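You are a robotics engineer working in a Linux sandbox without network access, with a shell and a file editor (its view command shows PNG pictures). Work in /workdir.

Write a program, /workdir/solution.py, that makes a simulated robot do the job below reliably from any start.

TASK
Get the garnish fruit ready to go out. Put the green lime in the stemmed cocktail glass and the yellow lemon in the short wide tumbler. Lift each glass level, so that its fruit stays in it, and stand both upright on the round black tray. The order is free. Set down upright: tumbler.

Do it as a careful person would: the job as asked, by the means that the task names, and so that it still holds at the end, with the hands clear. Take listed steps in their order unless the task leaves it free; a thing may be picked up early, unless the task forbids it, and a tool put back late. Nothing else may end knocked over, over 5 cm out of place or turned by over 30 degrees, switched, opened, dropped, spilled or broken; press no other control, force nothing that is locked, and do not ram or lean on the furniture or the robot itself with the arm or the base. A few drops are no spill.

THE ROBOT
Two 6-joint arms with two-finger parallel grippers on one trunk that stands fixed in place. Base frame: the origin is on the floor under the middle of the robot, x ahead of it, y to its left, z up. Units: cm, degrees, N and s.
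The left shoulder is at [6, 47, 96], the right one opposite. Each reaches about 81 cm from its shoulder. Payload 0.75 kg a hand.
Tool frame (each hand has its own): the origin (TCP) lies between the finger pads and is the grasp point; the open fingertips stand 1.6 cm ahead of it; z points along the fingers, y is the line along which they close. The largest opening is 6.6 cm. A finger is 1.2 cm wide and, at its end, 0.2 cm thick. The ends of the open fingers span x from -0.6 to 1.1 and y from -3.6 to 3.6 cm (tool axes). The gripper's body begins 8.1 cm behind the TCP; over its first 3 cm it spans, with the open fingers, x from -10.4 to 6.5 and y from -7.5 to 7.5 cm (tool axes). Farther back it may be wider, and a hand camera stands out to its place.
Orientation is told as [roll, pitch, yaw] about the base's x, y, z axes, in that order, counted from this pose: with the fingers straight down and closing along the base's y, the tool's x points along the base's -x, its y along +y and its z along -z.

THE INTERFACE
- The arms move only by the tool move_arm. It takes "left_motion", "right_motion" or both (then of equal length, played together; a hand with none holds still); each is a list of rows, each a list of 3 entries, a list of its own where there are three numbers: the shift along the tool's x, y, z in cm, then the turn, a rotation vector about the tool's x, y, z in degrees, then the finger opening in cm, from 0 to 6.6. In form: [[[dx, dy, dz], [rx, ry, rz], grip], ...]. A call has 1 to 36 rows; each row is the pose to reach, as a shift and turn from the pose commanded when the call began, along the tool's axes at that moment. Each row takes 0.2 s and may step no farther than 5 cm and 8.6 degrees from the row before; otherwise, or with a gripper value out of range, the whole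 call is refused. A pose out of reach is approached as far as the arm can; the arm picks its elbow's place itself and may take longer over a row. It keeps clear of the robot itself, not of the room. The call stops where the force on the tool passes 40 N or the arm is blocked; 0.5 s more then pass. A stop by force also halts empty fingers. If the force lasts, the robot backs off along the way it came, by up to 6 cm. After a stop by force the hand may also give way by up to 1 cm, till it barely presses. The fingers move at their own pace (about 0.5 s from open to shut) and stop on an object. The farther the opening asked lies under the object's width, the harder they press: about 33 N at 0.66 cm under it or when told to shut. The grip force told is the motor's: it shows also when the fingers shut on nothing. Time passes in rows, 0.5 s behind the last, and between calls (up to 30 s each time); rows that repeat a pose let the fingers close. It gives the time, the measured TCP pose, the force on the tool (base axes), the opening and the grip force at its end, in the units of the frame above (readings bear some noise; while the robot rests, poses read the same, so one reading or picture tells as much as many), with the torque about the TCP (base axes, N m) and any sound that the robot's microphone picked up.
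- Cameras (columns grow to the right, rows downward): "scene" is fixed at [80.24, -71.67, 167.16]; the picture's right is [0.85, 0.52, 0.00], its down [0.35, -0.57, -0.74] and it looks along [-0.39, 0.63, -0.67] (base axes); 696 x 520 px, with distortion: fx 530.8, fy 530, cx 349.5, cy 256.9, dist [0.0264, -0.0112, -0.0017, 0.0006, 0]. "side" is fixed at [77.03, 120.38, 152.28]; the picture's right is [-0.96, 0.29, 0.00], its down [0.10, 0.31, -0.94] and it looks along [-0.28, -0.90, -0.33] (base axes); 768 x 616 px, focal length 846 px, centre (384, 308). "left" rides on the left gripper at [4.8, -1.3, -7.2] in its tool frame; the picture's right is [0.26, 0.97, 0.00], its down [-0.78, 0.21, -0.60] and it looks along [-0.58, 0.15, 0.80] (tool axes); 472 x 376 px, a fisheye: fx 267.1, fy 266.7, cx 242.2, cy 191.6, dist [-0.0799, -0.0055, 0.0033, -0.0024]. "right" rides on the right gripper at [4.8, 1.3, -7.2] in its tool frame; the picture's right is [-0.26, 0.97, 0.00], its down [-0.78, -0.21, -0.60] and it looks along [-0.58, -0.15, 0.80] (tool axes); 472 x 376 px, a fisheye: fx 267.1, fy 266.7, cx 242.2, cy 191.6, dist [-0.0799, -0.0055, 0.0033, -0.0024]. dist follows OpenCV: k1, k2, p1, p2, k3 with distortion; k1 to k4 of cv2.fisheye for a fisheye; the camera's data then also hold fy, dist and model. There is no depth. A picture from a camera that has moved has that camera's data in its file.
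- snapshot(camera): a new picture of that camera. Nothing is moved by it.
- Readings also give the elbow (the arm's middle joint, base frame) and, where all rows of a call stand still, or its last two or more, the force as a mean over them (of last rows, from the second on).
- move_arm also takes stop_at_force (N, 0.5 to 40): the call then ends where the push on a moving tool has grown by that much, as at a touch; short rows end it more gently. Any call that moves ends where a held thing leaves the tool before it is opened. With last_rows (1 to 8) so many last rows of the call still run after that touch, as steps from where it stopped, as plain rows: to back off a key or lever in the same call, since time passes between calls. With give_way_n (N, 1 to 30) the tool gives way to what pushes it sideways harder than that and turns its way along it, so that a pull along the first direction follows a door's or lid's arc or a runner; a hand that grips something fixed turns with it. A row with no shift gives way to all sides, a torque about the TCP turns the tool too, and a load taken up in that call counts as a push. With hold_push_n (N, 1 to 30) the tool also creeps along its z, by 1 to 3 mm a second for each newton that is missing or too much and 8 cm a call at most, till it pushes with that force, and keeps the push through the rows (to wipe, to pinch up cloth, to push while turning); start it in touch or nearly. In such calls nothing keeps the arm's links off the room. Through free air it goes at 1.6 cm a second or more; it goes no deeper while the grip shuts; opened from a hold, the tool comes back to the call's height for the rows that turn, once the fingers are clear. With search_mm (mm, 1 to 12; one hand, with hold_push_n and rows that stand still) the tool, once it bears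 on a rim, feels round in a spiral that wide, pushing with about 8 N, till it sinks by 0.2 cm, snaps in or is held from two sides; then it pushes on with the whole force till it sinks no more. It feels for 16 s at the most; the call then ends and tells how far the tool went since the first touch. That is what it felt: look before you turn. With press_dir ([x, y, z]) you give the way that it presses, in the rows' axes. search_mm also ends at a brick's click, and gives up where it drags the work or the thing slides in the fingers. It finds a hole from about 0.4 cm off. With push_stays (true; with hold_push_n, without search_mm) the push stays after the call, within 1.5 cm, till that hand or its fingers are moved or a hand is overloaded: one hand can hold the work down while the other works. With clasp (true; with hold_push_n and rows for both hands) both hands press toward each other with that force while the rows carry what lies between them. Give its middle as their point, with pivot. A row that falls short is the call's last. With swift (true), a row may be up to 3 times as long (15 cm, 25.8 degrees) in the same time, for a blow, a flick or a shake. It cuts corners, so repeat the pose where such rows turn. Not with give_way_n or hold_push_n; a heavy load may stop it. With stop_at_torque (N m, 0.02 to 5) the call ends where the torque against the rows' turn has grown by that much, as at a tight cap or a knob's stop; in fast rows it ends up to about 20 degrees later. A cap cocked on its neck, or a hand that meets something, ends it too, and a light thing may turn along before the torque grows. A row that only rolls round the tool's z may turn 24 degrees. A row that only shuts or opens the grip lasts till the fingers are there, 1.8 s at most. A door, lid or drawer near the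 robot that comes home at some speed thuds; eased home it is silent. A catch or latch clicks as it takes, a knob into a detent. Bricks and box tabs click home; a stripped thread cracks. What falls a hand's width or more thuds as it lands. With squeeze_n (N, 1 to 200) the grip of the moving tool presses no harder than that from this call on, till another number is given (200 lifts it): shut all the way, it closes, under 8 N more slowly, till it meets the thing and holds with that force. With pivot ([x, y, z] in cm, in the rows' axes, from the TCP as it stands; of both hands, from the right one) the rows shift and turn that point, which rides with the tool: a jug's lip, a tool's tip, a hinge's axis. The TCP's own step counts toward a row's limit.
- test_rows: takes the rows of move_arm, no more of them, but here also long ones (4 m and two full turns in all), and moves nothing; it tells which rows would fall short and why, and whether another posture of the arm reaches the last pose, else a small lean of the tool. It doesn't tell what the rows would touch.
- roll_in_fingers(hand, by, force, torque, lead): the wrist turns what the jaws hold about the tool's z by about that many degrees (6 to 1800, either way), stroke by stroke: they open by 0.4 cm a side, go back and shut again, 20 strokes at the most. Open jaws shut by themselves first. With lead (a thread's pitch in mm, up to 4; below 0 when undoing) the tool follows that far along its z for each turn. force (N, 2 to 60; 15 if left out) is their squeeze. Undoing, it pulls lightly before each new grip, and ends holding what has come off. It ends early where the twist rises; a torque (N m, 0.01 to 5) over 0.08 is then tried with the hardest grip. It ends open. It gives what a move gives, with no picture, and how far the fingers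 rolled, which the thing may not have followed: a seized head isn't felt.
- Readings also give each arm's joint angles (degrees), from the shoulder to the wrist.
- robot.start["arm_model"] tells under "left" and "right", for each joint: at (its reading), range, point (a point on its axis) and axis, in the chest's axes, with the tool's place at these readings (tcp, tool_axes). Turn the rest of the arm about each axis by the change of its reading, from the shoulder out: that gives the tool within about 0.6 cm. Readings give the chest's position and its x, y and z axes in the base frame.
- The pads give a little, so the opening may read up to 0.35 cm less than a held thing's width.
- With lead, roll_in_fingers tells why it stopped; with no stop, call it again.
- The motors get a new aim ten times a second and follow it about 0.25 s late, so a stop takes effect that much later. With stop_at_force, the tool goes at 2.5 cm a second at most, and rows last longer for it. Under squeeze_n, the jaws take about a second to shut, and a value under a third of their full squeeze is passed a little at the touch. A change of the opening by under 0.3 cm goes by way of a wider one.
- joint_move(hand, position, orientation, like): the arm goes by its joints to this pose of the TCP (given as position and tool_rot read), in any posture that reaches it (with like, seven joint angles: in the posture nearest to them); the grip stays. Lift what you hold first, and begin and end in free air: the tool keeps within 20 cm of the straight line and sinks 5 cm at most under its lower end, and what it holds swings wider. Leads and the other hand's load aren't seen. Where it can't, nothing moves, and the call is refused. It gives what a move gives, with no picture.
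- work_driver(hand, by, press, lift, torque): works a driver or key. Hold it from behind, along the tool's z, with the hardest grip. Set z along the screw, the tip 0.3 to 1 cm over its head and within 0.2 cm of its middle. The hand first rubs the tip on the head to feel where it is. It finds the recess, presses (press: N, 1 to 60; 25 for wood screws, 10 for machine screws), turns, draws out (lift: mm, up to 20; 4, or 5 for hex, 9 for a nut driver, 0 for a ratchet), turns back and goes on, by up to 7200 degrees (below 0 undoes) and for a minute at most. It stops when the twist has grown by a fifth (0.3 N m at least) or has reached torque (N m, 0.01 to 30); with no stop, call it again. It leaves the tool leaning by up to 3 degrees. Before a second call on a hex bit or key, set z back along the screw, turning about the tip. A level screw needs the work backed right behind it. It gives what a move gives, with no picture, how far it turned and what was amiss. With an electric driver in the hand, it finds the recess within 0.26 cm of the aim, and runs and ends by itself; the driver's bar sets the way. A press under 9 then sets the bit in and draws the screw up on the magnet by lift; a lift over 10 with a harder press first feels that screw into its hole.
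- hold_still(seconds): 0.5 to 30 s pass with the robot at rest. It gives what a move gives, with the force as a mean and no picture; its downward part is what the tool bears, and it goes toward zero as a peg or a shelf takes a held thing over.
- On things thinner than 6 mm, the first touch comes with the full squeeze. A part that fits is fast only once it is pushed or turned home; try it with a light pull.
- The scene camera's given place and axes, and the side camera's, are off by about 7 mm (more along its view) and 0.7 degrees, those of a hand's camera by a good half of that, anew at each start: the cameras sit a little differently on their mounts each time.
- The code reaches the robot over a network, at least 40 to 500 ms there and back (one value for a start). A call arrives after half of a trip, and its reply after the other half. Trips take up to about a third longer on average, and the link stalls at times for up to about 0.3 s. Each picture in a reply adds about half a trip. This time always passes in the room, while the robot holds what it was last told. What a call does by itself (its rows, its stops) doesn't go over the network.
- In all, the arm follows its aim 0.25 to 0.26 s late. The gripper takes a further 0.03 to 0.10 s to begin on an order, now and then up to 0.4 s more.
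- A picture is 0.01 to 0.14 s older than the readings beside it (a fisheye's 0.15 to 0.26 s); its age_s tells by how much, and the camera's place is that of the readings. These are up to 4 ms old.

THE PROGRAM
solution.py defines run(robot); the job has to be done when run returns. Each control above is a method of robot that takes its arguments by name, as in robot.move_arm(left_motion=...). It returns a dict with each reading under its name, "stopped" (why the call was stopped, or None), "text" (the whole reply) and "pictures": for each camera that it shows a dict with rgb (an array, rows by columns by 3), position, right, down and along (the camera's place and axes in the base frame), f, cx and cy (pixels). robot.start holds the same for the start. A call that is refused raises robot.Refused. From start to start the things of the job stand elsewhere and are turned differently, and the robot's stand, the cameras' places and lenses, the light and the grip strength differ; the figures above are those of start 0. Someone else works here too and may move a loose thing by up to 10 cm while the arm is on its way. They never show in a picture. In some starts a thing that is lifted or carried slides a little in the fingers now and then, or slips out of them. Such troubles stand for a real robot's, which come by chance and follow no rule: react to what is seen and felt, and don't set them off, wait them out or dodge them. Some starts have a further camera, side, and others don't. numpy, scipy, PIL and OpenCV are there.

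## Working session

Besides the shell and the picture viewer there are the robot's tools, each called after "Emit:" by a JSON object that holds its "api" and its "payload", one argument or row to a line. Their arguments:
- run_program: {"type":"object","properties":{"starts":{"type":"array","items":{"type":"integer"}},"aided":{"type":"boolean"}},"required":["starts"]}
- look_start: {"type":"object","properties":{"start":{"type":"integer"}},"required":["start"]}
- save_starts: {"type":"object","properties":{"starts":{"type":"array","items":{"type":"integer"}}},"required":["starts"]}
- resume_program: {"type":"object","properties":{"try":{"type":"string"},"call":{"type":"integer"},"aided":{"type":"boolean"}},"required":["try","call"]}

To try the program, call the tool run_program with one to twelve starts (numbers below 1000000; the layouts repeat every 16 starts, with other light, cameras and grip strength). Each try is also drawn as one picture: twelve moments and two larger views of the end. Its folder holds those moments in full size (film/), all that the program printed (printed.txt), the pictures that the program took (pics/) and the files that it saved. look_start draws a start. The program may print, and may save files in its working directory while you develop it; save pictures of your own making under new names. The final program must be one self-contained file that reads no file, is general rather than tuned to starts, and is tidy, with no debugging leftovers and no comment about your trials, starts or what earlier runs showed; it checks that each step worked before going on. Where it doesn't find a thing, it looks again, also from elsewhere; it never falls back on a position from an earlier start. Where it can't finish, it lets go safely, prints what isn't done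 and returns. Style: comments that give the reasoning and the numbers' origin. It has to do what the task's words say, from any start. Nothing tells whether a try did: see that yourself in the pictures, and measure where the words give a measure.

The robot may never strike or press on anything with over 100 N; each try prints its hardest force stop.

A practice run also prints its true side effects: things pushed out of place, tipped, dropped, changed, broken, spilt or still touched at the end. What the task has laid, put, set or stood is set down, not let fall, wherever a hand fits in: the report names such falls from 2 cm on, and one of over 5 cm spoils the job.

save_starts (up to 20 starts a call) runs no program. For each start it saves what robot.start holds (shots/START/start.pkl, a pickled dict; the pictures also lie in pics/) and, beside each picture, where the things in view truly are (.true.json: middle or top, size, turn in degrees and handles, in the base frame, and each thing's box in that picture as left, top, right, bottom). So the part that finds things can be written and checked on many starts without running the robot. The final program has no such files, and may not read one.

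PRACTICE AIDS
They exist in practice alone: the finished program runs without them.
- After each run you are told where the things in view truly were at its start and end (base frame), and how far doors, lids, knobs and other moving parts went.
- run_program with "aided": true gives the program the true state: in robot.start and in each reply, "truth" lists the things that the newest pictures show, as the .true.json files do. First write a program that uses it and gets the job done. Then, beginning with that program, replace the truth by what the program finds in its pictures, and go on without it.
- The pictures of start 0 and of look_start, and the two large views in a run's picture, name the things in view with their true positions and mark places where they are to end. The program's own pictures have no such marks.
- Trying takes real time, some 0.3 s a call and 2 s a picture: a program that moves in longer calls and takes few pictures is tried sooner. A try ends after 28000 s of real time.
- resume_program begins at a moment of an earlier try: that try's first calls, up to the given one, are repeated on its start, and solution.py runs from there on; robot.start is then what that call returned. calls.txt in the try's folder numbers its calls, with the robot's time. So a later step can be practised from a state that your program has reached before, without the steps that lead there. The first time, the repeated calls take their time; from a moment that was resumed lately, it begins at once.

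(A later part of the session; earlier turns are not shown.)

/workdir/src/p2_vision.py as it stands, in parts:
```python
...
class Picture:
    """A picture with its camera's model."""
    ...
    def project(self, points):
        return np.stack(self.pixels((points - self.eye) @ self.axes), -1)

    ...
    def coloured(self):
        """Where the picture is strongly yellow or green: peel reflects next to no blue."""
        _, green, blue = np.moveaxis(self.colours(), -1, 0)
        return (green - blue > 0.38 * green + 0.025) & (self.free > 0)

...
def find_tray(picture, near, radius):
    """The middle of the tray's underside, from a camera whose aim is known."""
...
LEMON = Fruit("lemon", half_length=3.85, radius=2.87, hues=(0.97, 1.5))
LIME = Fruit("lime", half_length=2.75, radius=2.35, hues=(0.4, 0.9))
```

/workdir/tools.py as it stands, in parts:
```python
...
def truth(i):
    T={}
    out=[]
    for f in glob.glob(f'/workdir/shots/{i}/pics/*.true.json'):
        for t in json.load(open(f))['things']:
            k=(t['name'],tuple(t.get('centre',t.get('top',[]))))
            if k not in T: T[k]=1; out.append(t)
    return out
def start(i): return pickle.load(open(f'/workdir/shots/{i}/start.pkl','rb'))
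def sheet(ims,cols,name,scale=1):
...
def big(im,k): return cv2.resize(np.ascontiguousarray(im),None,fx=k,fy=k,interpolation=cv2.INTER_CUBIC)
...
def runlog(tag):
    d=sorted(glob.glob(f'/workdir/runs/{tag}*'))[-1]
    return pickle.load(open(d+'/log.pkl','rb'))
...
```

```bash
cd /workdir && cat src/vis0.py && cat t5.py && python -c "
import pickle
s=pickle.load(open('shots/0/start.pkl','rb'))
print(s.keys()); print(s['arm_model']); print({k:v for k,v in s['pictures']['left'].items() if k!='rgb'})
for i in range(16):
    s=pickle.load(open(f'shots/{i}/start.pkl','rb')); print(i,s['chest position'],s['chest axes'],s['left_position'],s['left_tool_rot'],s['right_position'],s['right_tool_rot'],list(s['pictures']))
"
```

```text
import cv2, numpy as np
from scipy.spatial.transform import Rotation as Rot
UP=np.array([0,0,1.])
class View:
    def __init__(s,p):
        s.rgb=np.ascontiguousarray(p['rgb']); s.eye=np.array(p['position'],float); s.axes=np.array([p['right'],p['down'],p['along']],float).T
        s.f=np.array([p['f'],p.get('fy',p['f'])]); s.c=np.array([p['cx'],p['cy']]); s.fish=p.get('model')=='fisheye'; s.d=np.array(p.get('dist',np.zeros(5)),float)
        s._F={}; s.mask=np.ones(s.rgb.shape[:2],np.float32)
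    def pix(s,Q):
        x,y,z=Q[...,0],Q[...,1],Q[...,2]; d=s.d.tolist()
        if s.fish:
            r=np.sqrt(x*x+y*y)+1e-6; t=np.minimum(np.arctan2(r,z),1.4); t2=t*t; k=t*(1+t2*(d[0]+t2*(d[1]+t2*(d[2]+t2*d[3]))))/r
            u,v=x*k,y*k
        else:
            z=np.maximum(z,1); x,y=x/z,y/z; r2=np.minimum(x*x+y*y,2); k=1+r2*(d[0]+r2*(d[1]+r2*d[4]))
            u=x*k+2*d[2]*x*y+d[3]*(r2+2*x*x); v=y*k+d[2]*(r2+2*y*y)+2*d[3]*x*y
        return u*float(s.f[0])+float(s.c[0]-OFF),v*float(s.f[1])+float(s.c[1]-OFF)
    def proj(s,P): return np.stack(s.pix((np.asarray(P,float)-s.eye)@s.axes),-1)
    def field(s,blur):
        if not s._F:
            g=np.log(s.rgb.astype(np.float32)@np.float32(WTS)+12)
            g=cv2.GaussianBlur(g,(0,0),SIG[s.fish])
            gx=cv2.Scharr(g,-1,1,0)/32; gy=cv2.Scharr(g,-1,0,1)/32; e=gx*gx+gy*gy
            bright=(g>np.percentile(g,90)-.5)&(s.mask>0)
            noise=max(np.percentile(e[bright],40),1e-6)
            n=s.mask/(cv2.GaussianBlur(e,(0,0),2.5)+KN*noise)
            s._F[0]=np.dstack([(gy*gy-gx*gx)*n,-2*gx*gy*n]); s.g=g
        if blur not in s._F: s._F[blur]=cv2.GaussianBlur(s._F[0],(0,0),blur)
        return s._F[blur]
OFF=0.5; SIG={False:0.9,True:1.1}; KN=6; WTS=[.33,.4,.27]
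class Shape:
    def __init__(s,rings,walls):
        s.ring=np.array([(r,z,w,a,2*np.pi*r/n) for r,z,w,n in rings for a in np.arange(n)*2*np.pi/n],np.float32)
        W=[]
        for (r0,z0),(r1,z1),w,n in walls:
            for t in (np.arange(n)+.5)/n:
                for side in (-1,1): W.append((r0+t*(r1-r0),z0+t*(z1-z0),w,side,(r1-r0)/n,(z1-z0)/n))
        s.wall=np.array(W,np.float32).reshape(-1,6)
    def outline(s,eye):
        eye=eye.astype(np.float32); H=len(eye)
        r,z,w,a,l=s.ring.T
        P=np.c_[r*np.cos(a),r*np.sin(a),z]; T=np.c_[-l*np.sin(a),l*np.cos(a),0*l]
        P,T,w=[np.broadcast_to(A,(H,)+A.shape) for A in (P,T,w)]
        r,z,w2,side,dr,dz=s.wall.T
        c=(r-dr/dz*(z-eye[:,2:]))/(np.hypot(eye[:,:1],eye[:,1:2])+1e-6)
        a=np.arctan2(eye[:,1:2],eye[:,:1])+side*np.arccos(np.clip(c,-1,1)); ca,sa=np.cos(a),np.sin(a)
        P2=np.stack([r*ca,r*sa,z+0*a],-1); T2=np.stack([dr*ca,dr*sa,dz+0*a],-1)
        return np.concatenate([P,P2],1),np.concatenate([T,T2],1),np.concatenate([w,w2*(np.abs(c)<1)],1)
    def strokes(s,view,eye,axes):
        P,T,w=s.outline(eye); axes=axes.astype(np.float32)
        Q=(P-eye[:,None].astype(np.float32))@axes
        u,v=view.pix(Q); u2,v2=view.pix(Q+0.1*(T@axes))
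        return u,v,10*(u2-u),10*(v2-v),w
    def score(s,view,eye,axes,blur):
        u,v,du,dv,w=s.strokes(view,eye,axes)
        F=cv2.remap(view.field(blur),u,v,cv2.INTER_LINEAR)
        l=np.sqrt(du*du+dv*dv)+1e-6
        m=(F[...,0]*(du*du-dv*dv)+F[...,1]*2*du*dv)/l
        return (w*m).sum(1)/(w*l).sum(1)
TUMBLER=Shape([(3.87,9.2,1,48),(3.5,0.05,.6,32),(3.3,1.3,.8,32)],[((3.5,0),(3.95,9.2),1,14),((3.32,1.3),(3.72,9.2),.5,10)])
COUPE=Shape([(5.05,13.9,1.5,56),(3.55,.1,.7,32)],[((.4,1.6),(.4,7.4),.5,6),((1.2,8),(2.6,9),1,3),((2.6,9),(3.6,10),1,3),((3.6,10),(4.4,11),1,3),((4.4,11),(4.85,12),1,2),((4.85,12),(5.1,13.2),1,2)])
TRAY=Shape([(17.5,2.4,1,120)],[])
def scan(shape,views,xs,ys,blur):
    X,Y=np.meshgrid(xs,ys,indexing='ij'); C=np.c_[X.ravel(),Y.ravel(),np.full(X.size,90.)]
    S=sum(np.concatenate([shape.score(v,v.eye-c,v.axes,blur) for c in np.array_split(C,1+len(C)//1000)]) for v in views)
    return C,S
def draw(im,shape,view,eye,axes,k,col=(255,0,0)):
    u,v,du,dv,w=shape.strokes(view,eye[None],axes[None])
    for a,b,c in zip(u[0],v[0],w[0]):
        if c>0: cv2.circle(im,(int(round((a+.5)*k-.5)),int(round((b+.5)*k-.5))),1,col,-1)
class Wire(Shape):
    def __init__(s,lines,n=16):
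        L=np.array(lines,np.float32); t=((np.arange(n)+.5)/n).astype(np.float32)[None,:,None]
        D=(L[:,1]-L[:,0])[:,None]
        s.P=(L[:,0][:,None]+t*D).reshape(-1,3); s.T=(D/n+0*t).reshape(-1,3)
    def outline(s,eye):
        return [np.broadcast_to(A,(len(eye),)+A.shape) for A in (s.P,s.T,np.ones(len(s.P),np.float32))]
def climb(score,spread,blurs,n=300,seed=0,x0=None):
    rng=np.random.default_rng(seed); k=len(spread)
    mean=np.zeros(k) if x0 is None else np.array(x0,float); cov=np.diag(np.square(spread))
    for b in blurs:
        X=mean+rng.standard_normal((n,k))@np.linalg.cholesky(cov).T; X[0]=mean
        S=score(X,b); E=X[np.argsort(-S)[:n//12]]
        cov=0.75*np.cov(E.T)+0.2*cov+0.3*np.outer(E.mean(0)-mean,E.mean(0)-mean); mean=E.mean(0)
    return mean,float(score(mean[None],blurs[-1])[0])
_L=np.array([[(-.17,3.3,1.21),(-1.98,3.71,-4.45)],[(.89,3.47,1.37),(1.77,5.41,-3.05)],[(.46,3.27,1.39),(-.34,3.25,1.36)]])
FINGERS=Wire(np.r_[_L*[1,-1,1],_L])
def finger_mask(v,P,R,w):
    m=np.ones(v.rgb.shape[:2],np.uint8); h=w/2
    tip=[(-.5,0,1.55),(.95,0,1.55),(.95,.25,1.55)]; knee=[(-1.8,.3,-3.5),(1.9,.3,-3.5),(1.9,2.4,-3.5),(-1.8,2.4,-3.5)]
    root=[(3.1,.4,-4.9),(3.1,3.2,-4.9),(3.2,.4,-6),(3.2,3.6,-6),(-2.8,.4,-7),(-2.8,4.2,-7),(2,.4,-7),(2,4.2,-7)]
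    for s in (-1,1):
        for part in (tip+knee,knee+root):
            A=(np.array(part)+[0,h,0])*[1,s,1]; A=(A[:,None]+A[None]).reshape(-1,3)/2
            cv2.fillConvexPoly(m,cv2.convexHull(v.proj(P+A@R.T).round().astype(np.int32)),0)
    yy,xx=np.indices(m.shape); m[np.hypot(xx-v.c[0],yy-v.c[1])>258]=0
    return cv2.erode(m,np.ones((9,9),np.uint8),borderValue=0).astype(np.float32)
def pulls(shape,view,eye,axes,reach):
    u,v,du,dv,w=[a[0] for a in shape.strokes(view,eye[None],axes[None])]
    l=np.hypot(du,dv)+1e-6; tu,tv=du/l,dv/l
    s=np.linspace(-2.5,2.5,21,dtype=np.float32)*reach; m=0
    for t in (-.33,0,.33):
        F=cv2.remap(view.field(max(.7,round(reach/4,1))),(u+t*du)[:,None]-tv[:,None]*s,(v+t*dv)[:,None]+tu[:,None]*s,cv2.INTER_LINEAR)
        m=m+(F[...,0]*(tu*tu-tv*tv)[:,None]+F[...,1]*(2*tu*tv)[:,None]-.6*np.abs(F[...,1]*(tu*tu-tv*tv)[:,None]-F[...,0]*(2*tu*tv)[:,None]))/3
    k=np.maximum(m,0)**2*np.exp(-.5*(s/reach)**2); tot=k.sum(1)+1e-9
    return (k*s).sum(1)/tot,w*l*tot/(tot+1.0),np.c_[-tv,tu]
import pickle,sys,numpy as np; sys.path.insert(0,'src'); from base0 import *
np.set_printoptions(suppress=True,precision=1,linewidth=160,floatmode='fixed',sign=' ')
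O=pickle.load(open('err.pkl','rb'))
def jac(q,side):
    s=-1 if side=='left' else 1
    A=turn(UP,s*q[0]); B=A@turn([0,1,0],q[1]+q[3]-90); C=B@turn([1,0,0],s*q[4]); D=C@turn([0,1,0],q[5])
    el=A@turn([0,1,0],q[1]+11.3)@[0,0,30.59]; w=el+30*B[:,0]; t=w+20*D[:,0]
    ax=np.array([UP,A[:,1],A[:,1],B[:,0],C[:,1],D[:,0]]); pt=np.array([0*el,0*el,el,w,w,w])
    return ax.T,np.radians(np.cross(ax,t-pt)).T
for st in (4,11,13):
    for side in ('left','right'):
        o=[x for x in O if x[0]==st and x[1]==side and x[6]>1.35]
        J=np.concatenate([jac(x[4],side)[0] for x in o]); y=np.concatenate([x[5][3:] for x in o])
        dq=np.linalg.solve(J.T@J+np.diag(1/np.array([1,1,1,3,3,3.])**2)*.25,J.T@y); r=(y-J@dq).reshape(-1,3)
        Jv=np.concatenate([jac(x[4],side)[1] for x in o]); yv=np.concatenate([x[5][:3] for x in o])
        print(st,side,dq,'res',np.linalg.norm(r,axis=1),'pos pred rms %.1f act %.1f corr %.2f'%((Jv@dq).std(),yv.std(),np.corrcoef(Jv@dq,yv)[0,1]))
dict_keys(['stopped', 'text', 'time_s', 'left_position', 'left_tool_rot', 'left_wrist_force', 'left_torque', 'left_width', 'left_finger_force', 'left_joint angles', 'left_elbow', 'right_position', 'right_tool_rot', 'right_wrist_force', 'right_torque', 'right_width', 'right_finger_force', 'right_joint angles', 'right_elbow', 'chest position', 'chest axes', 'pictures', 'arm_model'])
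{'left': {'at': [-0.09, -19.25, 0.0, 90.74, 0.1, 108.86, -0.26], 'range': [[-175.0, 175.0], [-104.0, 70.0], [0.0, 0.0], [2.0, 178.0], [-175.0, 175.0], [-105.0, 126.0], [-175.0, 175.0]], 'point': [[6.0, 47.0, -4.8], [6.0, 47.0, 0.0], [6.0, 47.0, 0.0], [1.73, 46.99, 30.29], [20.7, 47.02, 36.63], [30.18, 47.04, 39.81], [30.12, 47.02, 29.34]], 'axis': [[0.0, 0.0, -1.0], [-0.0015, 1.0, 0.0], [0.0, 0.0, 0.0], [-0.0015, 1.0, 0.0], [-0.9483, -0.0015, -0.3174], [-0.001, 1.0, -0.0016], [0.0062, 0.0016, 1.0]], 'slides': [False, False, False, False, False, False, False], 'tcp': [30.06, 47.0, 19.84], 'tool_axes': [[-1.0, 0.0028, 0.0054], [0.0027, 1.0, -0.0017], [-0.0054, -0.0016, -1.0]]}, 'right': {'at': [0.01, -19.26, 0.0, 90.73, -0.09, 108.91, -0.04], 'range': [[-175.0, 175.0], [-104.0, 70.0], [0.0, 0.0], [2.0, 178.0], [-175.0, 175.0], [-105.0, 126.0], [-175.0, 175.0]], 'point': [[6.0, -47.0, -4.81], [6.0, -47.0, 0.0], [6.0, -47.0, 0.0], [1.73, -47.0, 30.29], [20.69, -47.0, 36.64], [30.17, -47.0, 39.82], [30.1, -47.01, 29.35]], 'axis': [[0.0, 0.0, 1.0], [-0.0002, 1.0, 0.0], [0.0, 0.0, 0.0], [-0.0002, 1.0, 0.0], [0.9482, 0.0002, 0.3178], [0.0003, 1.0, -0.0015], [-0.0067, -0.0015, -1.0]], 'slides': [False, False, False, False, False, False, False], 'tcp': [30.04, -47.03, 19.85], 'tool_axes': [[-1.0, 0.0005, 0.0059], [0.0005, 1.0, -0.0015], [-0.0059, -0.0015, -1.0]]}}
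{'position': array([ 25.25,  45.7 , 123.16]), 'right': array([-2.543e-01,  9.671e-01, -1.000e-04]), 'down': array([0.7792, 0.205 , 0.5923]), 'along': array([ 0.5728,  0.1505, -0.8057]), 'f': 267.1, 'cx': 242.2, 'cy': 191.6, 'fy': 266.7, 'dist': array([-0.0799, -0.0055,  0.0033, -0.0024]), 'model': 'fisheye', 'age_s': 0.187}
0 [-0.01, 0.0, 96.01] [[1.0, 0.0, 0.0], [0.0, 1.0, 0.0], [0.0, 0.0, 1.0]] [30.07, 47.0, 115.85] [-0.1, 0.3, -0.2] [30.05, -47.04, 115.86] [-0.1, 0.3, 0.0] ['scene', 'right', 'left', 'side']
1 [0.02, -0.0, 95.99] [[1.0, 0.0, 0.0], [0.0, 1.0, 0.0], [0.0, 0.0, 1.0]] [30.04, 47.01, 115.78] [0.1, 0.4, -0.2] [30.02, -46.98, 115.84] [-0.1, 0.4, -0.1] ['scene', 'right', 'left', 'side']
2 [-0.01, -0.01, 96.01] [[1.0, 0.0, 0.0], [0.0, 1.0, 0.0], [0.0, 0.0, 1.0]] [30.04, 47.08, 115.8] [-0.1, 0.4, -0.1] [30.06, -47.04, 115.82] [-0.1, 0.4, 0.2] ['scene', 'right', 'left', 'side']
3 [0.0, 0.02, 95.99] [[1.0, 0.0, 0.0], [0.0, 1.0, 0.0], [0.0, 0.0, 1.0]] [30.06, 47.03, 115.85] [0.0, 0.3, -0.1] [30.06, -47.0, 115.8] [-0.1, 0.4, -0.2] ['scene', 'right', 'left', 'side']
4 [-0.03, 0.0, 96.01] [[1.0, 0.0, 0.0], [0.0, 1.0, 0.0], [0.0, 0.0, 1.0]] [30.05, 46.98, 115.81] [0.0, 0.4, 0.1] [30.05, -47.03, 115.78] [0.2, 0.5, -0.3] ['scene', 'right', 'left', 'side']
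5 [0.0, 0.0, 95.99] [[1.0, 0.0, 0.0], [0.0, 1.0, 0.0], [0.0, 0.0, 1.0]] [30.05, 47.0, 115.82] [-0.1, 0.3, 0.0] [30.03, -47.0, 115.85] [0.0, 0.3, -0.2] ['scene', 'right', 'left', 'side']
6 [0.01, -0.03, 95.98] [[1.0, 0.0, 0.0], [0.0, 1.0, 0.0], [0.0, 0.0, 1.0]] [30.0, 47.04, 115.79] [0.0, 0.4, 0.0] [30.02, -46.94, 115.85] [0.1, 0.3, -0.1] ['scene', 'right', 'left', 'side']
7 [-0.01, 0.01, 96.01] [[1.0, 0.0, 0.0], [0.0, 1.0, 0.0], [0.0, 0.0, 1.0]] [30.09, 47.02, 115.77] [-0.1, 0.4, 0.0] [30.04, -47.03, 115.8] [-0.1, 0.4, 0.0] ['scene', 'right', 'left', 'side']
8 [-0.0, 0.01, 95.99] [[1.0, 0.0, 0.0], [0.0, 1.0, 0.0], [0.0, 0.0, 1.0]] [30.0, 46.98, 115.78] [0.1, 0.4, 0.1] [30.06, -47.04, 115.84] [-0.1, 0.4, 0.1] ['scene', 'right', 'left', 'side']
9 [-0.01, 0.02, 95.99] [[1.0, 0.0, 0.0], [0.0, 1.0, 0.0], [0.0, 0.0, 1.0]] [30.05, 47.02, 115.78] [0.0, 0.4, 0.0] [30.05, -47.02, 115.79] [-0.2, 0.5, 0.2] ['scene', 'right', 'left', 'side']
10 [0.01, 0.01, 95.99] [[1.0, 0.0, 0.0], [0.0, 1.0, 0.0], [0.0, 0.0, 1.0]] [30.03, 47.03, 115.75] [0.1, 0.5, 0.0] [30.08, -47.02, 115.81] [0.0, 0.4, 0.0] ['scene', 'right', 'left', 'side']
11 [-0.02, 0.02, 95.98] [[1.0, 0.0, 0.0], [0.0, 1.0, 0.0], [0.0, 0.0, 1.0]] [30.05, 47.03, 115.83] [0.0, 0.3, -0.1] [30.06, -46.99, 115.85] [-0.1, 0.3, -0.2] ['scene', 'right', 'left', 'side']
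12 [-0.02, 0.01, 96.0] [[1.0, 0.0, 0.0], [0.0, 1.0, 0.0], [0.0, 0.0, 1.0]] [30.03, 47.05, 115.83] [-0.1, 0.2, 0.0] [30.05, -47.0, 115.86] [0.2, 0.3, -0.2] ['scene', 'right', 'left', 'side']
13 [0.0, -0.01, 96.0] [[1.0, 0.0, 0.0], [0.0, 1.0, 0.0], [0.0, 0.0, 1.0]] [30.06, 46.99, 115.79] [0.1, 0.5, 0.1] [30.02, -47.02, 115.84] [-0.1, 0.4, 0.1] ['scene', 'right', 'left', 'side']
14 [0.01, -0.01, 95.99] [[1.0, 0.0, 0.0], [0.0, 1.0, 0.0], [0.0, 0.0, 1.0]] [30.04, 47.04, 115.83] [0.0, 0.4, 0.0] [30.05, -47.04, 115.82] [-0.2, 0.4, 0.0] ['scene', 'right', 'left', 'side']
15 [-0.01, 0.01, 96.01] [[1.0, 0.0, 0.0], [0.0, 1.0, 0.0], [0.0, 0.0, 1.0]] [30.05, 47.03, 115.84] [0.0, 0.3, -0.2] [30.08, -47.07, 115.84] [-0.1, 0.3, -0.1] ['scene', 'right', 'left', 'side']
```

```bash
cd /workdir && python -c "
from tools import *
for i in range(16):
    print(i,' | '.join('%s %s %s'%(t['name'][:8],np.round(t['centre'][:2],0),round(t.get('yaw',0))) for t in sorted(truth(i),key=lambda t:t['name']) if t['name'] in ('lemon','lime','tumbler','cocktail glass','round tray')))
print(truth(0))
L=runlog('003_start4')
for i,(t,r) in enumerate(L[:6]): print(i,t,r.get('text','')[:600])
"; cat src/e3.py
```

```text
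0 cocktail [ 64. -33.] 32 | lemon [54. 31.] -168 | lime [ 48. -22.] 10 | round tr [56.  0.] -90 | tumbler [67. 25.] 123
1 cocktail [ 57. -26.] -164 | lemon [37. 29.] -125 | lime [ 46. -32.] -112 | round tr [48.  4.] -87 | tumbler [62. 28.] -86
2 cocktail [ 52. -34.] -154 | lemon [44. 26.] -106 | lime [ 40. -26.] 13 | round tr [43. -2.] 92 | tumbler [59. 30.] -67
3 cocktail [ 53. -27.] 173 | lemon [44. 37.] -100 | lime [ 40. -29.] 128 | round tr [46.  0.] -90 | tumbler [50. 26.] 162
4 cocktail [ 54. -38.] -18 | lemon [40. 26.] -53 | lime [ 38. -38.] 28 | round tr [ 46. -10.] -90 | tumbler [53. 17.] -44
5 cocktail [ 58. -35.] -58 | lemon [52. 34.] 69 | lime [ 46. -37.] 6 | round tr [51.  1.] -26 | tumbler [66. 35.] 10
6 cocktail [ 47. -31.] -57 | lemon [36. 34.] -144 | lime [ 34. -32.] 120 | round tr [41. -5.] -90 | tumbler [41. 20.] 61
7 cocktail [ 54. -28.] 112 | lemon [37. 36.] 27 | lime [ 37. -31.] 150 | round tr [51.  5.] -90 | tumbler [58. 37.] 24
8 cocktail [ 50. -29.] 74 | lemon [30. 38.] 13 | lime [ 39. -26.] 177 | round tr [37.  1.] -84 | tumbler [49. 32.] 141
9 cocktail [ 46. -34.] 162 | lemon [45. 26.] 82 | lime [ 32. -38.] -108 | round tr [46.  0.] -90 | tumbler [57. 27.] -89
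10 cocktail [ 61. -36.] 58 | lemon [45. 24.] 109 | lime [ 45. -27.] 132 | round tr [56.  0.] -90 | tumbler [62. 27.] -158
11 cocktail [ 48. -36.] 17 | lemon [33. 34.] -37 | lime [ 30. -27.] -24 | round tr [46.  0.] -90 | tumbler [48. 33.] 160
12 cocktail [ 50. -32.] 61 | lemon [28. 40.] 66 | lime [ 33. -18.] 75 | round tr [41.  5.] -90 | tumbler [51. 31.] 142
13 cocktail [ 60. -29.] -157 | lemon [45. 34.] -39 | lime [ 46. -23.] -29 | round tr [51.  5.] -90 | tumbler [60. 37.] -167
14 cocktail [ 56. -32.] 159 | lemon [39. 23.] -115 | lime [ 38. -32.] 0 | round tr [46. -5.] -90 | tumbler [52. 21.] 176
15 cocktail [ 55. -25.] 70 | lemon [38. 30.] 96 | lime [ 33. -29.] -10 | round tr [46.  5.] -90 | tumbler [53. 39.] -35
[{'name': 'lime', 'centre': [48.1, -21.9, 92.3], 'size': [5.9, 4.8, 4.6], 'yaw': 10.0, 'tilt': 0, 'foot_top_z': [90.0, 94.6], 'box': [291, 347, 322, 372]}, {'name': 'cocktail glass', 'centre': [64.2, -32.6, 97.0], 'size': [10.3, 10.0, 14.0], 'yaw': 32.0, 'tilt': 0, 'foot_top_z': [90.0, 104.0], 'handles': [[64.2, -32.6, 95.2]], 'box': [179, 283, 236, 368]}, {'name': 'lemon', 'centre': [53.8, 31.3, 92.8], 'size': [8.4, 5.8, 5.7], 'yaw': -168.0, 'tilt': 0, 'foot_top_z': [90.0, 95.7], 'box': [323, 492, 384, 543]}, {'name': 'tumbler', 'centre': [66.7, 25.4, 94.6], 'size': [8.0, 7.8, 9.2], 'yaw': 123.0, 'tilt': 0, 'foot_top_z': [90.0, 99.2], 'box': [208, 450, 272, 544]}, {'name': 'round tray', 'centre': [56.0, 0.0, 91.3], 'size': [35.0, 35.0, 2.4], 'yaw': -90.0, 'tilt': 0, 'foot_top_z': [90.0, 92.5], 'box': [175, 371, 398, 482]}, {'name': 'plastic cup', 'centre': [50.0, 66.0, 94.4], 'size': [6.6, 6.6, 8.8], 'yaw': -90.0, 'tilt': 0, 'foot_top_z': [90.0, 98.8]}, {'name': 'sponge', 'centre': [47.0, -66.0, 91.6], 'corners': [[50.9, -69.8, 90.3], [49.0, -61.0, 90.3], [43.1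, -62.2, 90.3], [45.0, -71.0, 92.9]], 'top_z': 93.2, 'box': [251, 279, 291, 306]}, {'name': 'plastic cup', 'centre': [46.0, 76.0, 94.4], 'size': [6.6, 6.6, 8.8], 'yaw': 60.0, 'tilt': 0, 'foot_top_z': [90.0, 98.8]}, {'name': 'plastic cup', 'centre': [61.0, 66.0, 94.4], 'size': [6.6, 6.6, 8.8], 'yaw': 10.0, 'tilt': 0, 'foot_top_z': [90.0, 98.8]}, {'name': 'plastic cup', 'centre': [57.0, 75.0, 94.4], 'size': [6.6, 6.6, 8.8], 'yaw': -40.0, 'tilt': 0, 'foot_top_z': [90.0, 98.8]}]
0 right:high time_s: 1.6
left_position: [30.05, 46.98, 115.81]
left_tool_rot: [0.0, 0.4, 0.1]
left_wrist_force: [0.0, -0.6, 0.8]
left_torque: [0.0, 0.01, 0.0]
left_width: 6.6
left_finger_force: 0.1
left_joint angles: [0.0, -19.3, 0.0, 90.8, 0.0, 108.9, 0.1]
left_elbow: [1.69, 47.0, 126.3]
right_position: [38.25, -38.52, 112.24]
right_tool_rot: [0.0, 0.4, 27.6]
right_wrist_force: [-12.0, -3.5, -9.4]
right_torque: [-0.01, 0.1, -0.05]
right_width: 6.6
right_finger_force: 0.1
right_joint angles: [14.8, -3.6, 0.0, 82.2, -0.1, 101.8, -12.9]
right_elbow: [9.91, -46.0, 126.31]
right joints allow a turn about the t
1 right:g time_s: 3.7
left_position: [30.05, 46.99, 115.8]
left_tool_rot: [0.0, 0.4, 0.1]
left_wrist_force: [0.5, -0.9, 0.9]
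left_mean force: [0.73, -0.9, 1.15]
left_torque: [0.01, 0.04, 0.0]
left_width: 6.6
left_finger_force: 0.0
left_joint angles: [0.0, -19.3, 0.0, 90.8, 0.0, 108.9, 0.1]
left_elbow: [1.69, 47.0, 126.3]
right_position: [38.34, -38.43, 112.31]
right_tool_rot: [0.1, 0.3, 28.0]
right_wrist_force: [-9.6, -2.7, -6.4]
right_mean force: [-10.78, -2.83, -7.6]
right_torque: [-0.16, 0.22, -0.02]
right_width: 0.0
right_finger_force: 26.2
right_joint angles: [14.9, -3.4, 0.0, 81.9, 0.0, 101.8, -13
2 snap taken
3 right:g time_s: 5.7
left_position: [30.05, 46.99, 115.8]
left_tool_rot: [0.0, 0.4, 0.1]
left_wrist_force: [-0.1, 0.2, 0.9]
left_mean force: [0.38, -0.67, 0.91]
left_torque: [0.01, 0.0, 0.02]
left_width: 6.6
left_finger_force: 0.0
left_joint angles: [0.0, -19.3, 0.0, 90.8, 0.0, 108.9, 0.1]
left_elbow: [1.69, 47.0, 126.3]
right_position: [38.38, -38.46, 112.32]
right_tool_rot: [-0.3, 0.3, 28.1]
right_wrist_force: [-4.4, -3.1, -2.3]
right_mean force: [-5.56, -2.5, -2.31]
right_torque: [0.07, 0.33, 0.04]
right_width: 1.99
right_finger_force: 0.1
right_joint angles: [15.0, -3.4, 0.0, 81.9, -0.4, 101.7, -13
4 snap taken
5 right:g time_s: 7.7
left_position: [30.04, 47.0, 115.8]
left_tool_rot: [0.0, 0.4, 0.1]
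left_wrist_force: [-0.3, -0.4, 0.1]
left_mean force: [0.24, -0.47, 0.39]
left_torque: [-0.02, 0.0, 0.05]
left_width: 6.6
left_finger_force: 0.1
left_joint angles: [0.0, -19.3, 0.0, 90.8, 0.0, 108.9, 0.1]
left_elbow: [1.69, 47.0, 126.3]
right_position: [38.46, -38.43, 112.29]
right_tool_rot: [-0.3, 0.1, 28.1]
right_wrist_force: [-2.3, -0.6, 0.4]
right_mean force: [-2.15, -0.64, 0.39]
right_torque: [-0.17, 0.26, -0.02]
right_width: 4.0
right_finger_force: 0.0
right_joint angles: [15.0, -3.3, 0.0, 81.9, -0.4, 101.5, -1
def run(robot):
    try: go(robot)
    finally: dump()
def snap(robot,*cams):
    for c in cams: keep('snap', robot.snapshot(camera=c))
def unit(az): return np.array([np.cos(np.radians(az)), np.sin(np.radians(az)), 0])
def C(a,name): return np.array(thing(a.r,name)['centre'])
def wrap(x,p=360): return (x+p/2)%p-p/2
def fix(a,g,n=3):
    for k in range(n):
        if np.abs(g-a.p).max()<.15: break
        a.go(a.cp+(g-a.p),hold=1,tag='fix')
def go(robot):
    L, a = Arm(robot, 'left'), Arm(robot, 'right')
    p=np.array([53,-38,114.]); R=tool_axes(a.az(p),25)
    a.go(p,R,tag='A'); a.go(hold=5,tag='wait')
    for d in ([0,0,.3],)*3+([0,0,-.3],)*4+([0,.3,0],)*3+([0,-.3,0],)*3+([0,0,8],[0,0,2],[0,0,-10]):
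        a.go(a.cp+d,tag=str(d))
    c=C(a,'lime'); az=a.az(c); yaw=az+wrap(thing(a.r,'lime')['yaw']-az,180)
    R=tool_axes(yaw,0)
    a.go(c+[0,0,20],R,tag='high')
    a.go(c+[0,0,8],R,hold=8,tag='pre'); c=C(a,'lime')
    a.go(c+[0,0,8],R,tag='pre')
    a.go(c+[0,0,.8],R,step=1.5,tag='at')
    a.go(grip=0,hold=4,squeeze_n=15,tag='shut')
    a.go(a.cp+[0,0,16],tag='up')
    c=C(a,'cocktail glass'); R=tool_axes(a.az(c),30)
    a.go([c[0],c[1],109],R,hold=8,tag='over')
    d=C(a,'cocktail glass')-C(a,'lime'); d[2]=0
    a.go(a.cp+d,tag='align')
    a.go(a.cp+[0,0,102.1-C(a,'lime')[2]],step=1,tag='down')
    a.go(grip=a.w+.9,hold=3,tag='open')
    a.go(a.cp+[0,0,8],step=1.5,tag='up')
    a.watch=('lime','cocktail glass')
    c=C(a,'cocktail glass'); az=a.az(c); u=unit(az); R=tool_axes(az,66)
    g=np.r_[c[:2],95.0]
    a.go(g-12*u+[0,0,14],tool_axes(az,45),grip=4,tag='back')
    a.go(g-10*u+[0,0,3],R,tag='low'); log(a.q); snap(robot,'right','side')
    a.go(g-5*u+[0,0,.5],R,step=1,tag='near'); snap(robot,'right')
    a.go(g,R,step=1,tag='at'); fix(a,g); snap(robot,'right','side'); log(a.q)
    a.go(grip=0,hold=4,squeeze_n=200,tag='shut'); snap(robot,'right')
    a.go(a.cp+[0,0,4.5],step=.7,tag='lift'); snap(robot,'right','side')
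    T=C(a,'round tray'); d=T+[0,-5,0]; d[2]=a.cp[2]; az=a.az(d); u=unit(az)
    a.go(d,tool_axes(az,66),step=1.5,tag='carry'); log(a.q); snap(robot,'right','side')
    a.go(a.cp-[0,0,2],step=.5,tag='down')
    for k in range(6): a.go(a.cp-[0,0,.5],step=.25,hold=2,tag='down')
    a.go(grip=4,hold=3,tag='open'); snap(robot,'right','side')
    a.go(a.cp-10*u+[0,0,2.5],step=1,tag='out')
    a.go(a.cp-3*u+[0,0,12],tag='up')
    a.go([30,-47,116],tool_axes(0,0),grip=6.6,tag='home'); log(a.q)
    a=L; a.watch=('tumbler',)
    c=C(a,'tumbler'); az=a.az(c); sgn=1
    R=turn(unit(az),-sgn*3)@tool_axes(az,25)
    a.go([c[0],c[1],107],R,grip=2.5,tag='over glass'); a.go(hold=8,tag='wait'); c=C(a,'tumbler')
    g=c+sgn*3.8*unit(az+90); g[2]=98.4
    a.go(g+[0,0,5],R,tag='pre'); snap(robot,a.side)
    a.go(g,R,step=1,tag='in'); fix(a,g); snap(robot,a.side)
    a.go(grip=0,hold=4,squeeze_n=200,tag='shut'); snap(robot,a.side,'side')
    a.go(a.cp+[0,0,2],step=0.7,tag='lift')
    a.go(a.cp+[0,0,2.5],step=0.7,tag='lift'); snap(robot,a.side,'side')
    d=T+unit(a.az(T)+180)*9.5
    az2=a.az(d); g2=d+sgn*3.8*unit(az2+90); g2[2]=a.cp[2]
    a.go(g2,turn(UP,az2-az)@R,step=1.5,tag='carry'); snap(robot,a.side,'side')
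    a.go(a.cp-[0,0,6],step=.3,stop_at_force=20,tag='down')
    a.go(grip=2.0,hold=3,tag='open'); snap(robot,a.side,'side')
    a.go(a.cp+[0,0,8],step=1,tag='up')
    a.go([30,47,116],tool_axes(0,0),grip=6.6,tag='home'); snap(robot,'scene')
```

View /workdir/start0/pics/000_scene.png

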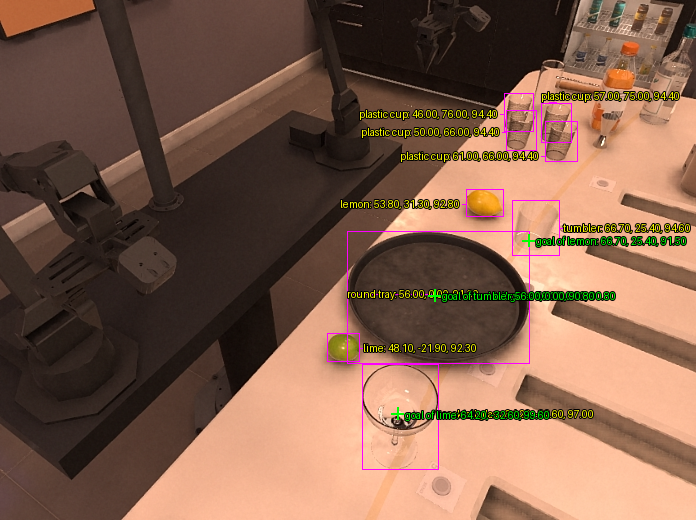

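```bash
cd /workdir && cat src/e2.py | sed -n 1,200p | head -70; cat > t7.py <<'E'
from tools import *
exec(open('src/p1_head.py').read()+open('src/p2_vision.py').read())
ims=[]
for i in range(0,16,2):
    s=start(i); TT={t['name']:t for t in truth(i)}; T={n:np.array(t['centre']) for n,t in TT.items()}; v=Picture(s['pictures']['scene'])
    tr=find_tray(v,np.array([50,0,90.]),30); d=tr-T['round tray']; d[2]=0; v.eye=v.eye-d
    for f in (LIME,LEMON):
        u=v.project(T[f.name]).astype(int); sl=np.s_[u[1]-30:u[1]+30,u[0]-30:u[0]+30]
        im=big(v.rgb[sl].astype(np.uint8),4); ims.append(im.copy())
        m=cv2.resize(v.coloured()[sl].astype(np.uint8),None,fx=4,fy=4,interpolation=0)
        cv2.drawContours(im,cv2.findContours(m,cv2.RETR_LIST,1)[0],-1,(255,0,255),1); ims.append(im)
sheet(ims,8,'v/m.png',.8)
E
python t7.py
```

```text
def run(robot):
    try: go(robot)
    finally: dump()
def snap(robot,*cams):
    for c in cams: keep('snap', robot.snapshot(camera=c))
def unit(az): return np.array([np.cos(np.radians(az)), np.sin(np.radians(az)), 0])
def C(a,name): return np.array(thing(a.r,name)['centre'])
def wrap(x,p=360): return (x+p/2)%p-p/2
def carry(robot,a,name,rad,top,lean,sgn,depth):
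    c=C(a,name); az=a.az(c)
    R=turn(unit(az),-sgn*lean)@tool_axes(az,25)
    a.go([c[0],c[1],top+8],R,grip=2.0,tag='over glass'); a.go(hold=8,tag='wait'); c=C(a,name)
    g=c+sgn*rad*unit(az+90); g[2]=top-depth
    a.go(g+[0,0,5],R,tag='pre'); snap(robot,a.side)
    a.go(g,R,step=1,tag='in'); a.go(a.cp+(g-a.p),tag='fix'); snap(robot,a.side)
    a.go(grip=0,hold=4,squeeze_n=200,tag='shut'); snap(robot,a.side,'side')
    a.go(a.cp+[0,0,2],step=0.7,tag='lift')
    a.go(a.cp+[0,0,2.5],step=0.7,tag='lift'); snap(robot,a.side,'side')
    T=C(a,'round tray'); d=T+unit(a.az(T)+180)*9
    az2=a.az(d); g2=d+sgn*rad*unit(az2+90); g2[2]=a.cp[2]
    a.go(g2,turn(UP,az2-az)@R,step=1.5,tag='carry'); snap(robot,a.side,'side')
    for k in range(9): a.go(a.cp-[0,0,.5],step=.25,hold=2,tag='down')
    a.go(grip=2.0,hold=3,tag='open'); snap(robot,a.side,'side')
    a.go(a.cp+[0,0,8],step=1,tag='up')
def go(robot):
    L, a = Arm(robot, 'left'), Arm(robot, 'right')
    a.watch=('lime','cocktail glass'); L.watch=('lemon','tumbler')
    c=C(a,'lime'); az=a.az(c); yaw=az+wrap(thing(a.r,'lime')['yaw']-az,180)
    R=tool_axes(yaw,0)
    a.go(c+[0,0,20],R,tag='high')
    for g in (0,2,4,6.6): a.go(grip=g,hold=4,tag='g'); snap(robot,'right')
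    a.go(c+[0,0,8],R,hold=8,tag='pre'); snap(robot,'right'); c=C(a,'lime')
    a.go(c+[0,0,8],R,tag='pre')
    a.go(c+[0,0,.8],R,step=1.5,tag='at'); snap(robot,'right')
    a.go(grip=0,hold=4,squeeze_n=15,tag='shut'); snap(robot,'right')
    a.go(a.cp+[0,0,16],tag='up')
    c=C(a,'cocktail glass'); R=tool_axes(a.az(c),20)
    a.go([c[0],c[1],109],R,hold=8,tag='over'); snap(robot,'right')
    d=C(a,'cocktail glass')-C(a,'lime'); d[2]=0
    a.go(a.cp+d,tag='align')
    a.go(a.cp-[0,0,4],step=1,tag='down')
    for k in range(6): a.go(a.cp-[0,0,.5],step=.25,hold=2,tag='down')
    a.go(grip=a.w+.9,hold=3,tag='open'); snap(robot,'right','side')
    a.go(a.cp+[0,0,8],step=1.5,tag='up')
    carry(robot,a,'cocktail glass',4.9,104,10,-1,0.5)
    a.go([30,-47,116],tool_axes(0,0),grip=6.6,tag='home')
    a=L
    c=C(a,'lemon'); az=a.az(c); yaw=az+wrap(thing(a.r,'lemon')['yaw']-az,180)
    R=tool_axes(yaw,40)
    a.go(c+[0,0,15],R,hold=8,tag='high'); snap(robot,'left'); c=C(a,'lemon')
    g=c-1.2*unit(yaw)-0.8*R[:,2]
    a.go(g-7*R[:,2],R,tag='pre'); snap(robot,'left')
    a.go(g,R,step=1,tag='at'); a.go(a.cp+(g-a.p),tag='fix'); snap(robot,'left','side')
    a.go(grip=0,hold=4,squeeze_n=15,tag='shut'); snap(robot,'left')
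    a.go(a.cp+[0,0,17],tag='up')
    c=C(a,'tumbler'); az=a.az(c)
    sg=np.sign(wrap(yaw-az))
    a.go(None,tool_axes(az+sg*110,0),tag='turn')
    R=tool_axes(az-sg*25,45,180)
    a.go([c[0],c[1],109],R,hold=3,tag='over'); snap(robot,'left','side')
    d=C(a,'tumbler')-C(a,'lemon'); d[2]=0
    a.go(a.cp+d,tag='align')
    a.go(a.cp-[0,0,4],step=1,tag='down')
    d=C(a,'tumbler')-C(a,'lemon'); d[2]=-3
    a.go(a.cp+d,step=1,tag='align'); snap(robot,'left')
    for k in range(7): a.go(a.cp-[0,0,.5],step=.25,hold=2,tag='down')
    snap(robot,'left','side')
    a.go(grip=a.w+.7,hold=3,tag='open'); snap(robot,'left','side')
    a.go(a.cp+[0,0,8],step=1.5,tag='up'); snap(robot,'left')
    a.go(a.cp+[-5,0,5],tool_axes(az+sg*90,0),tag='turn')
```

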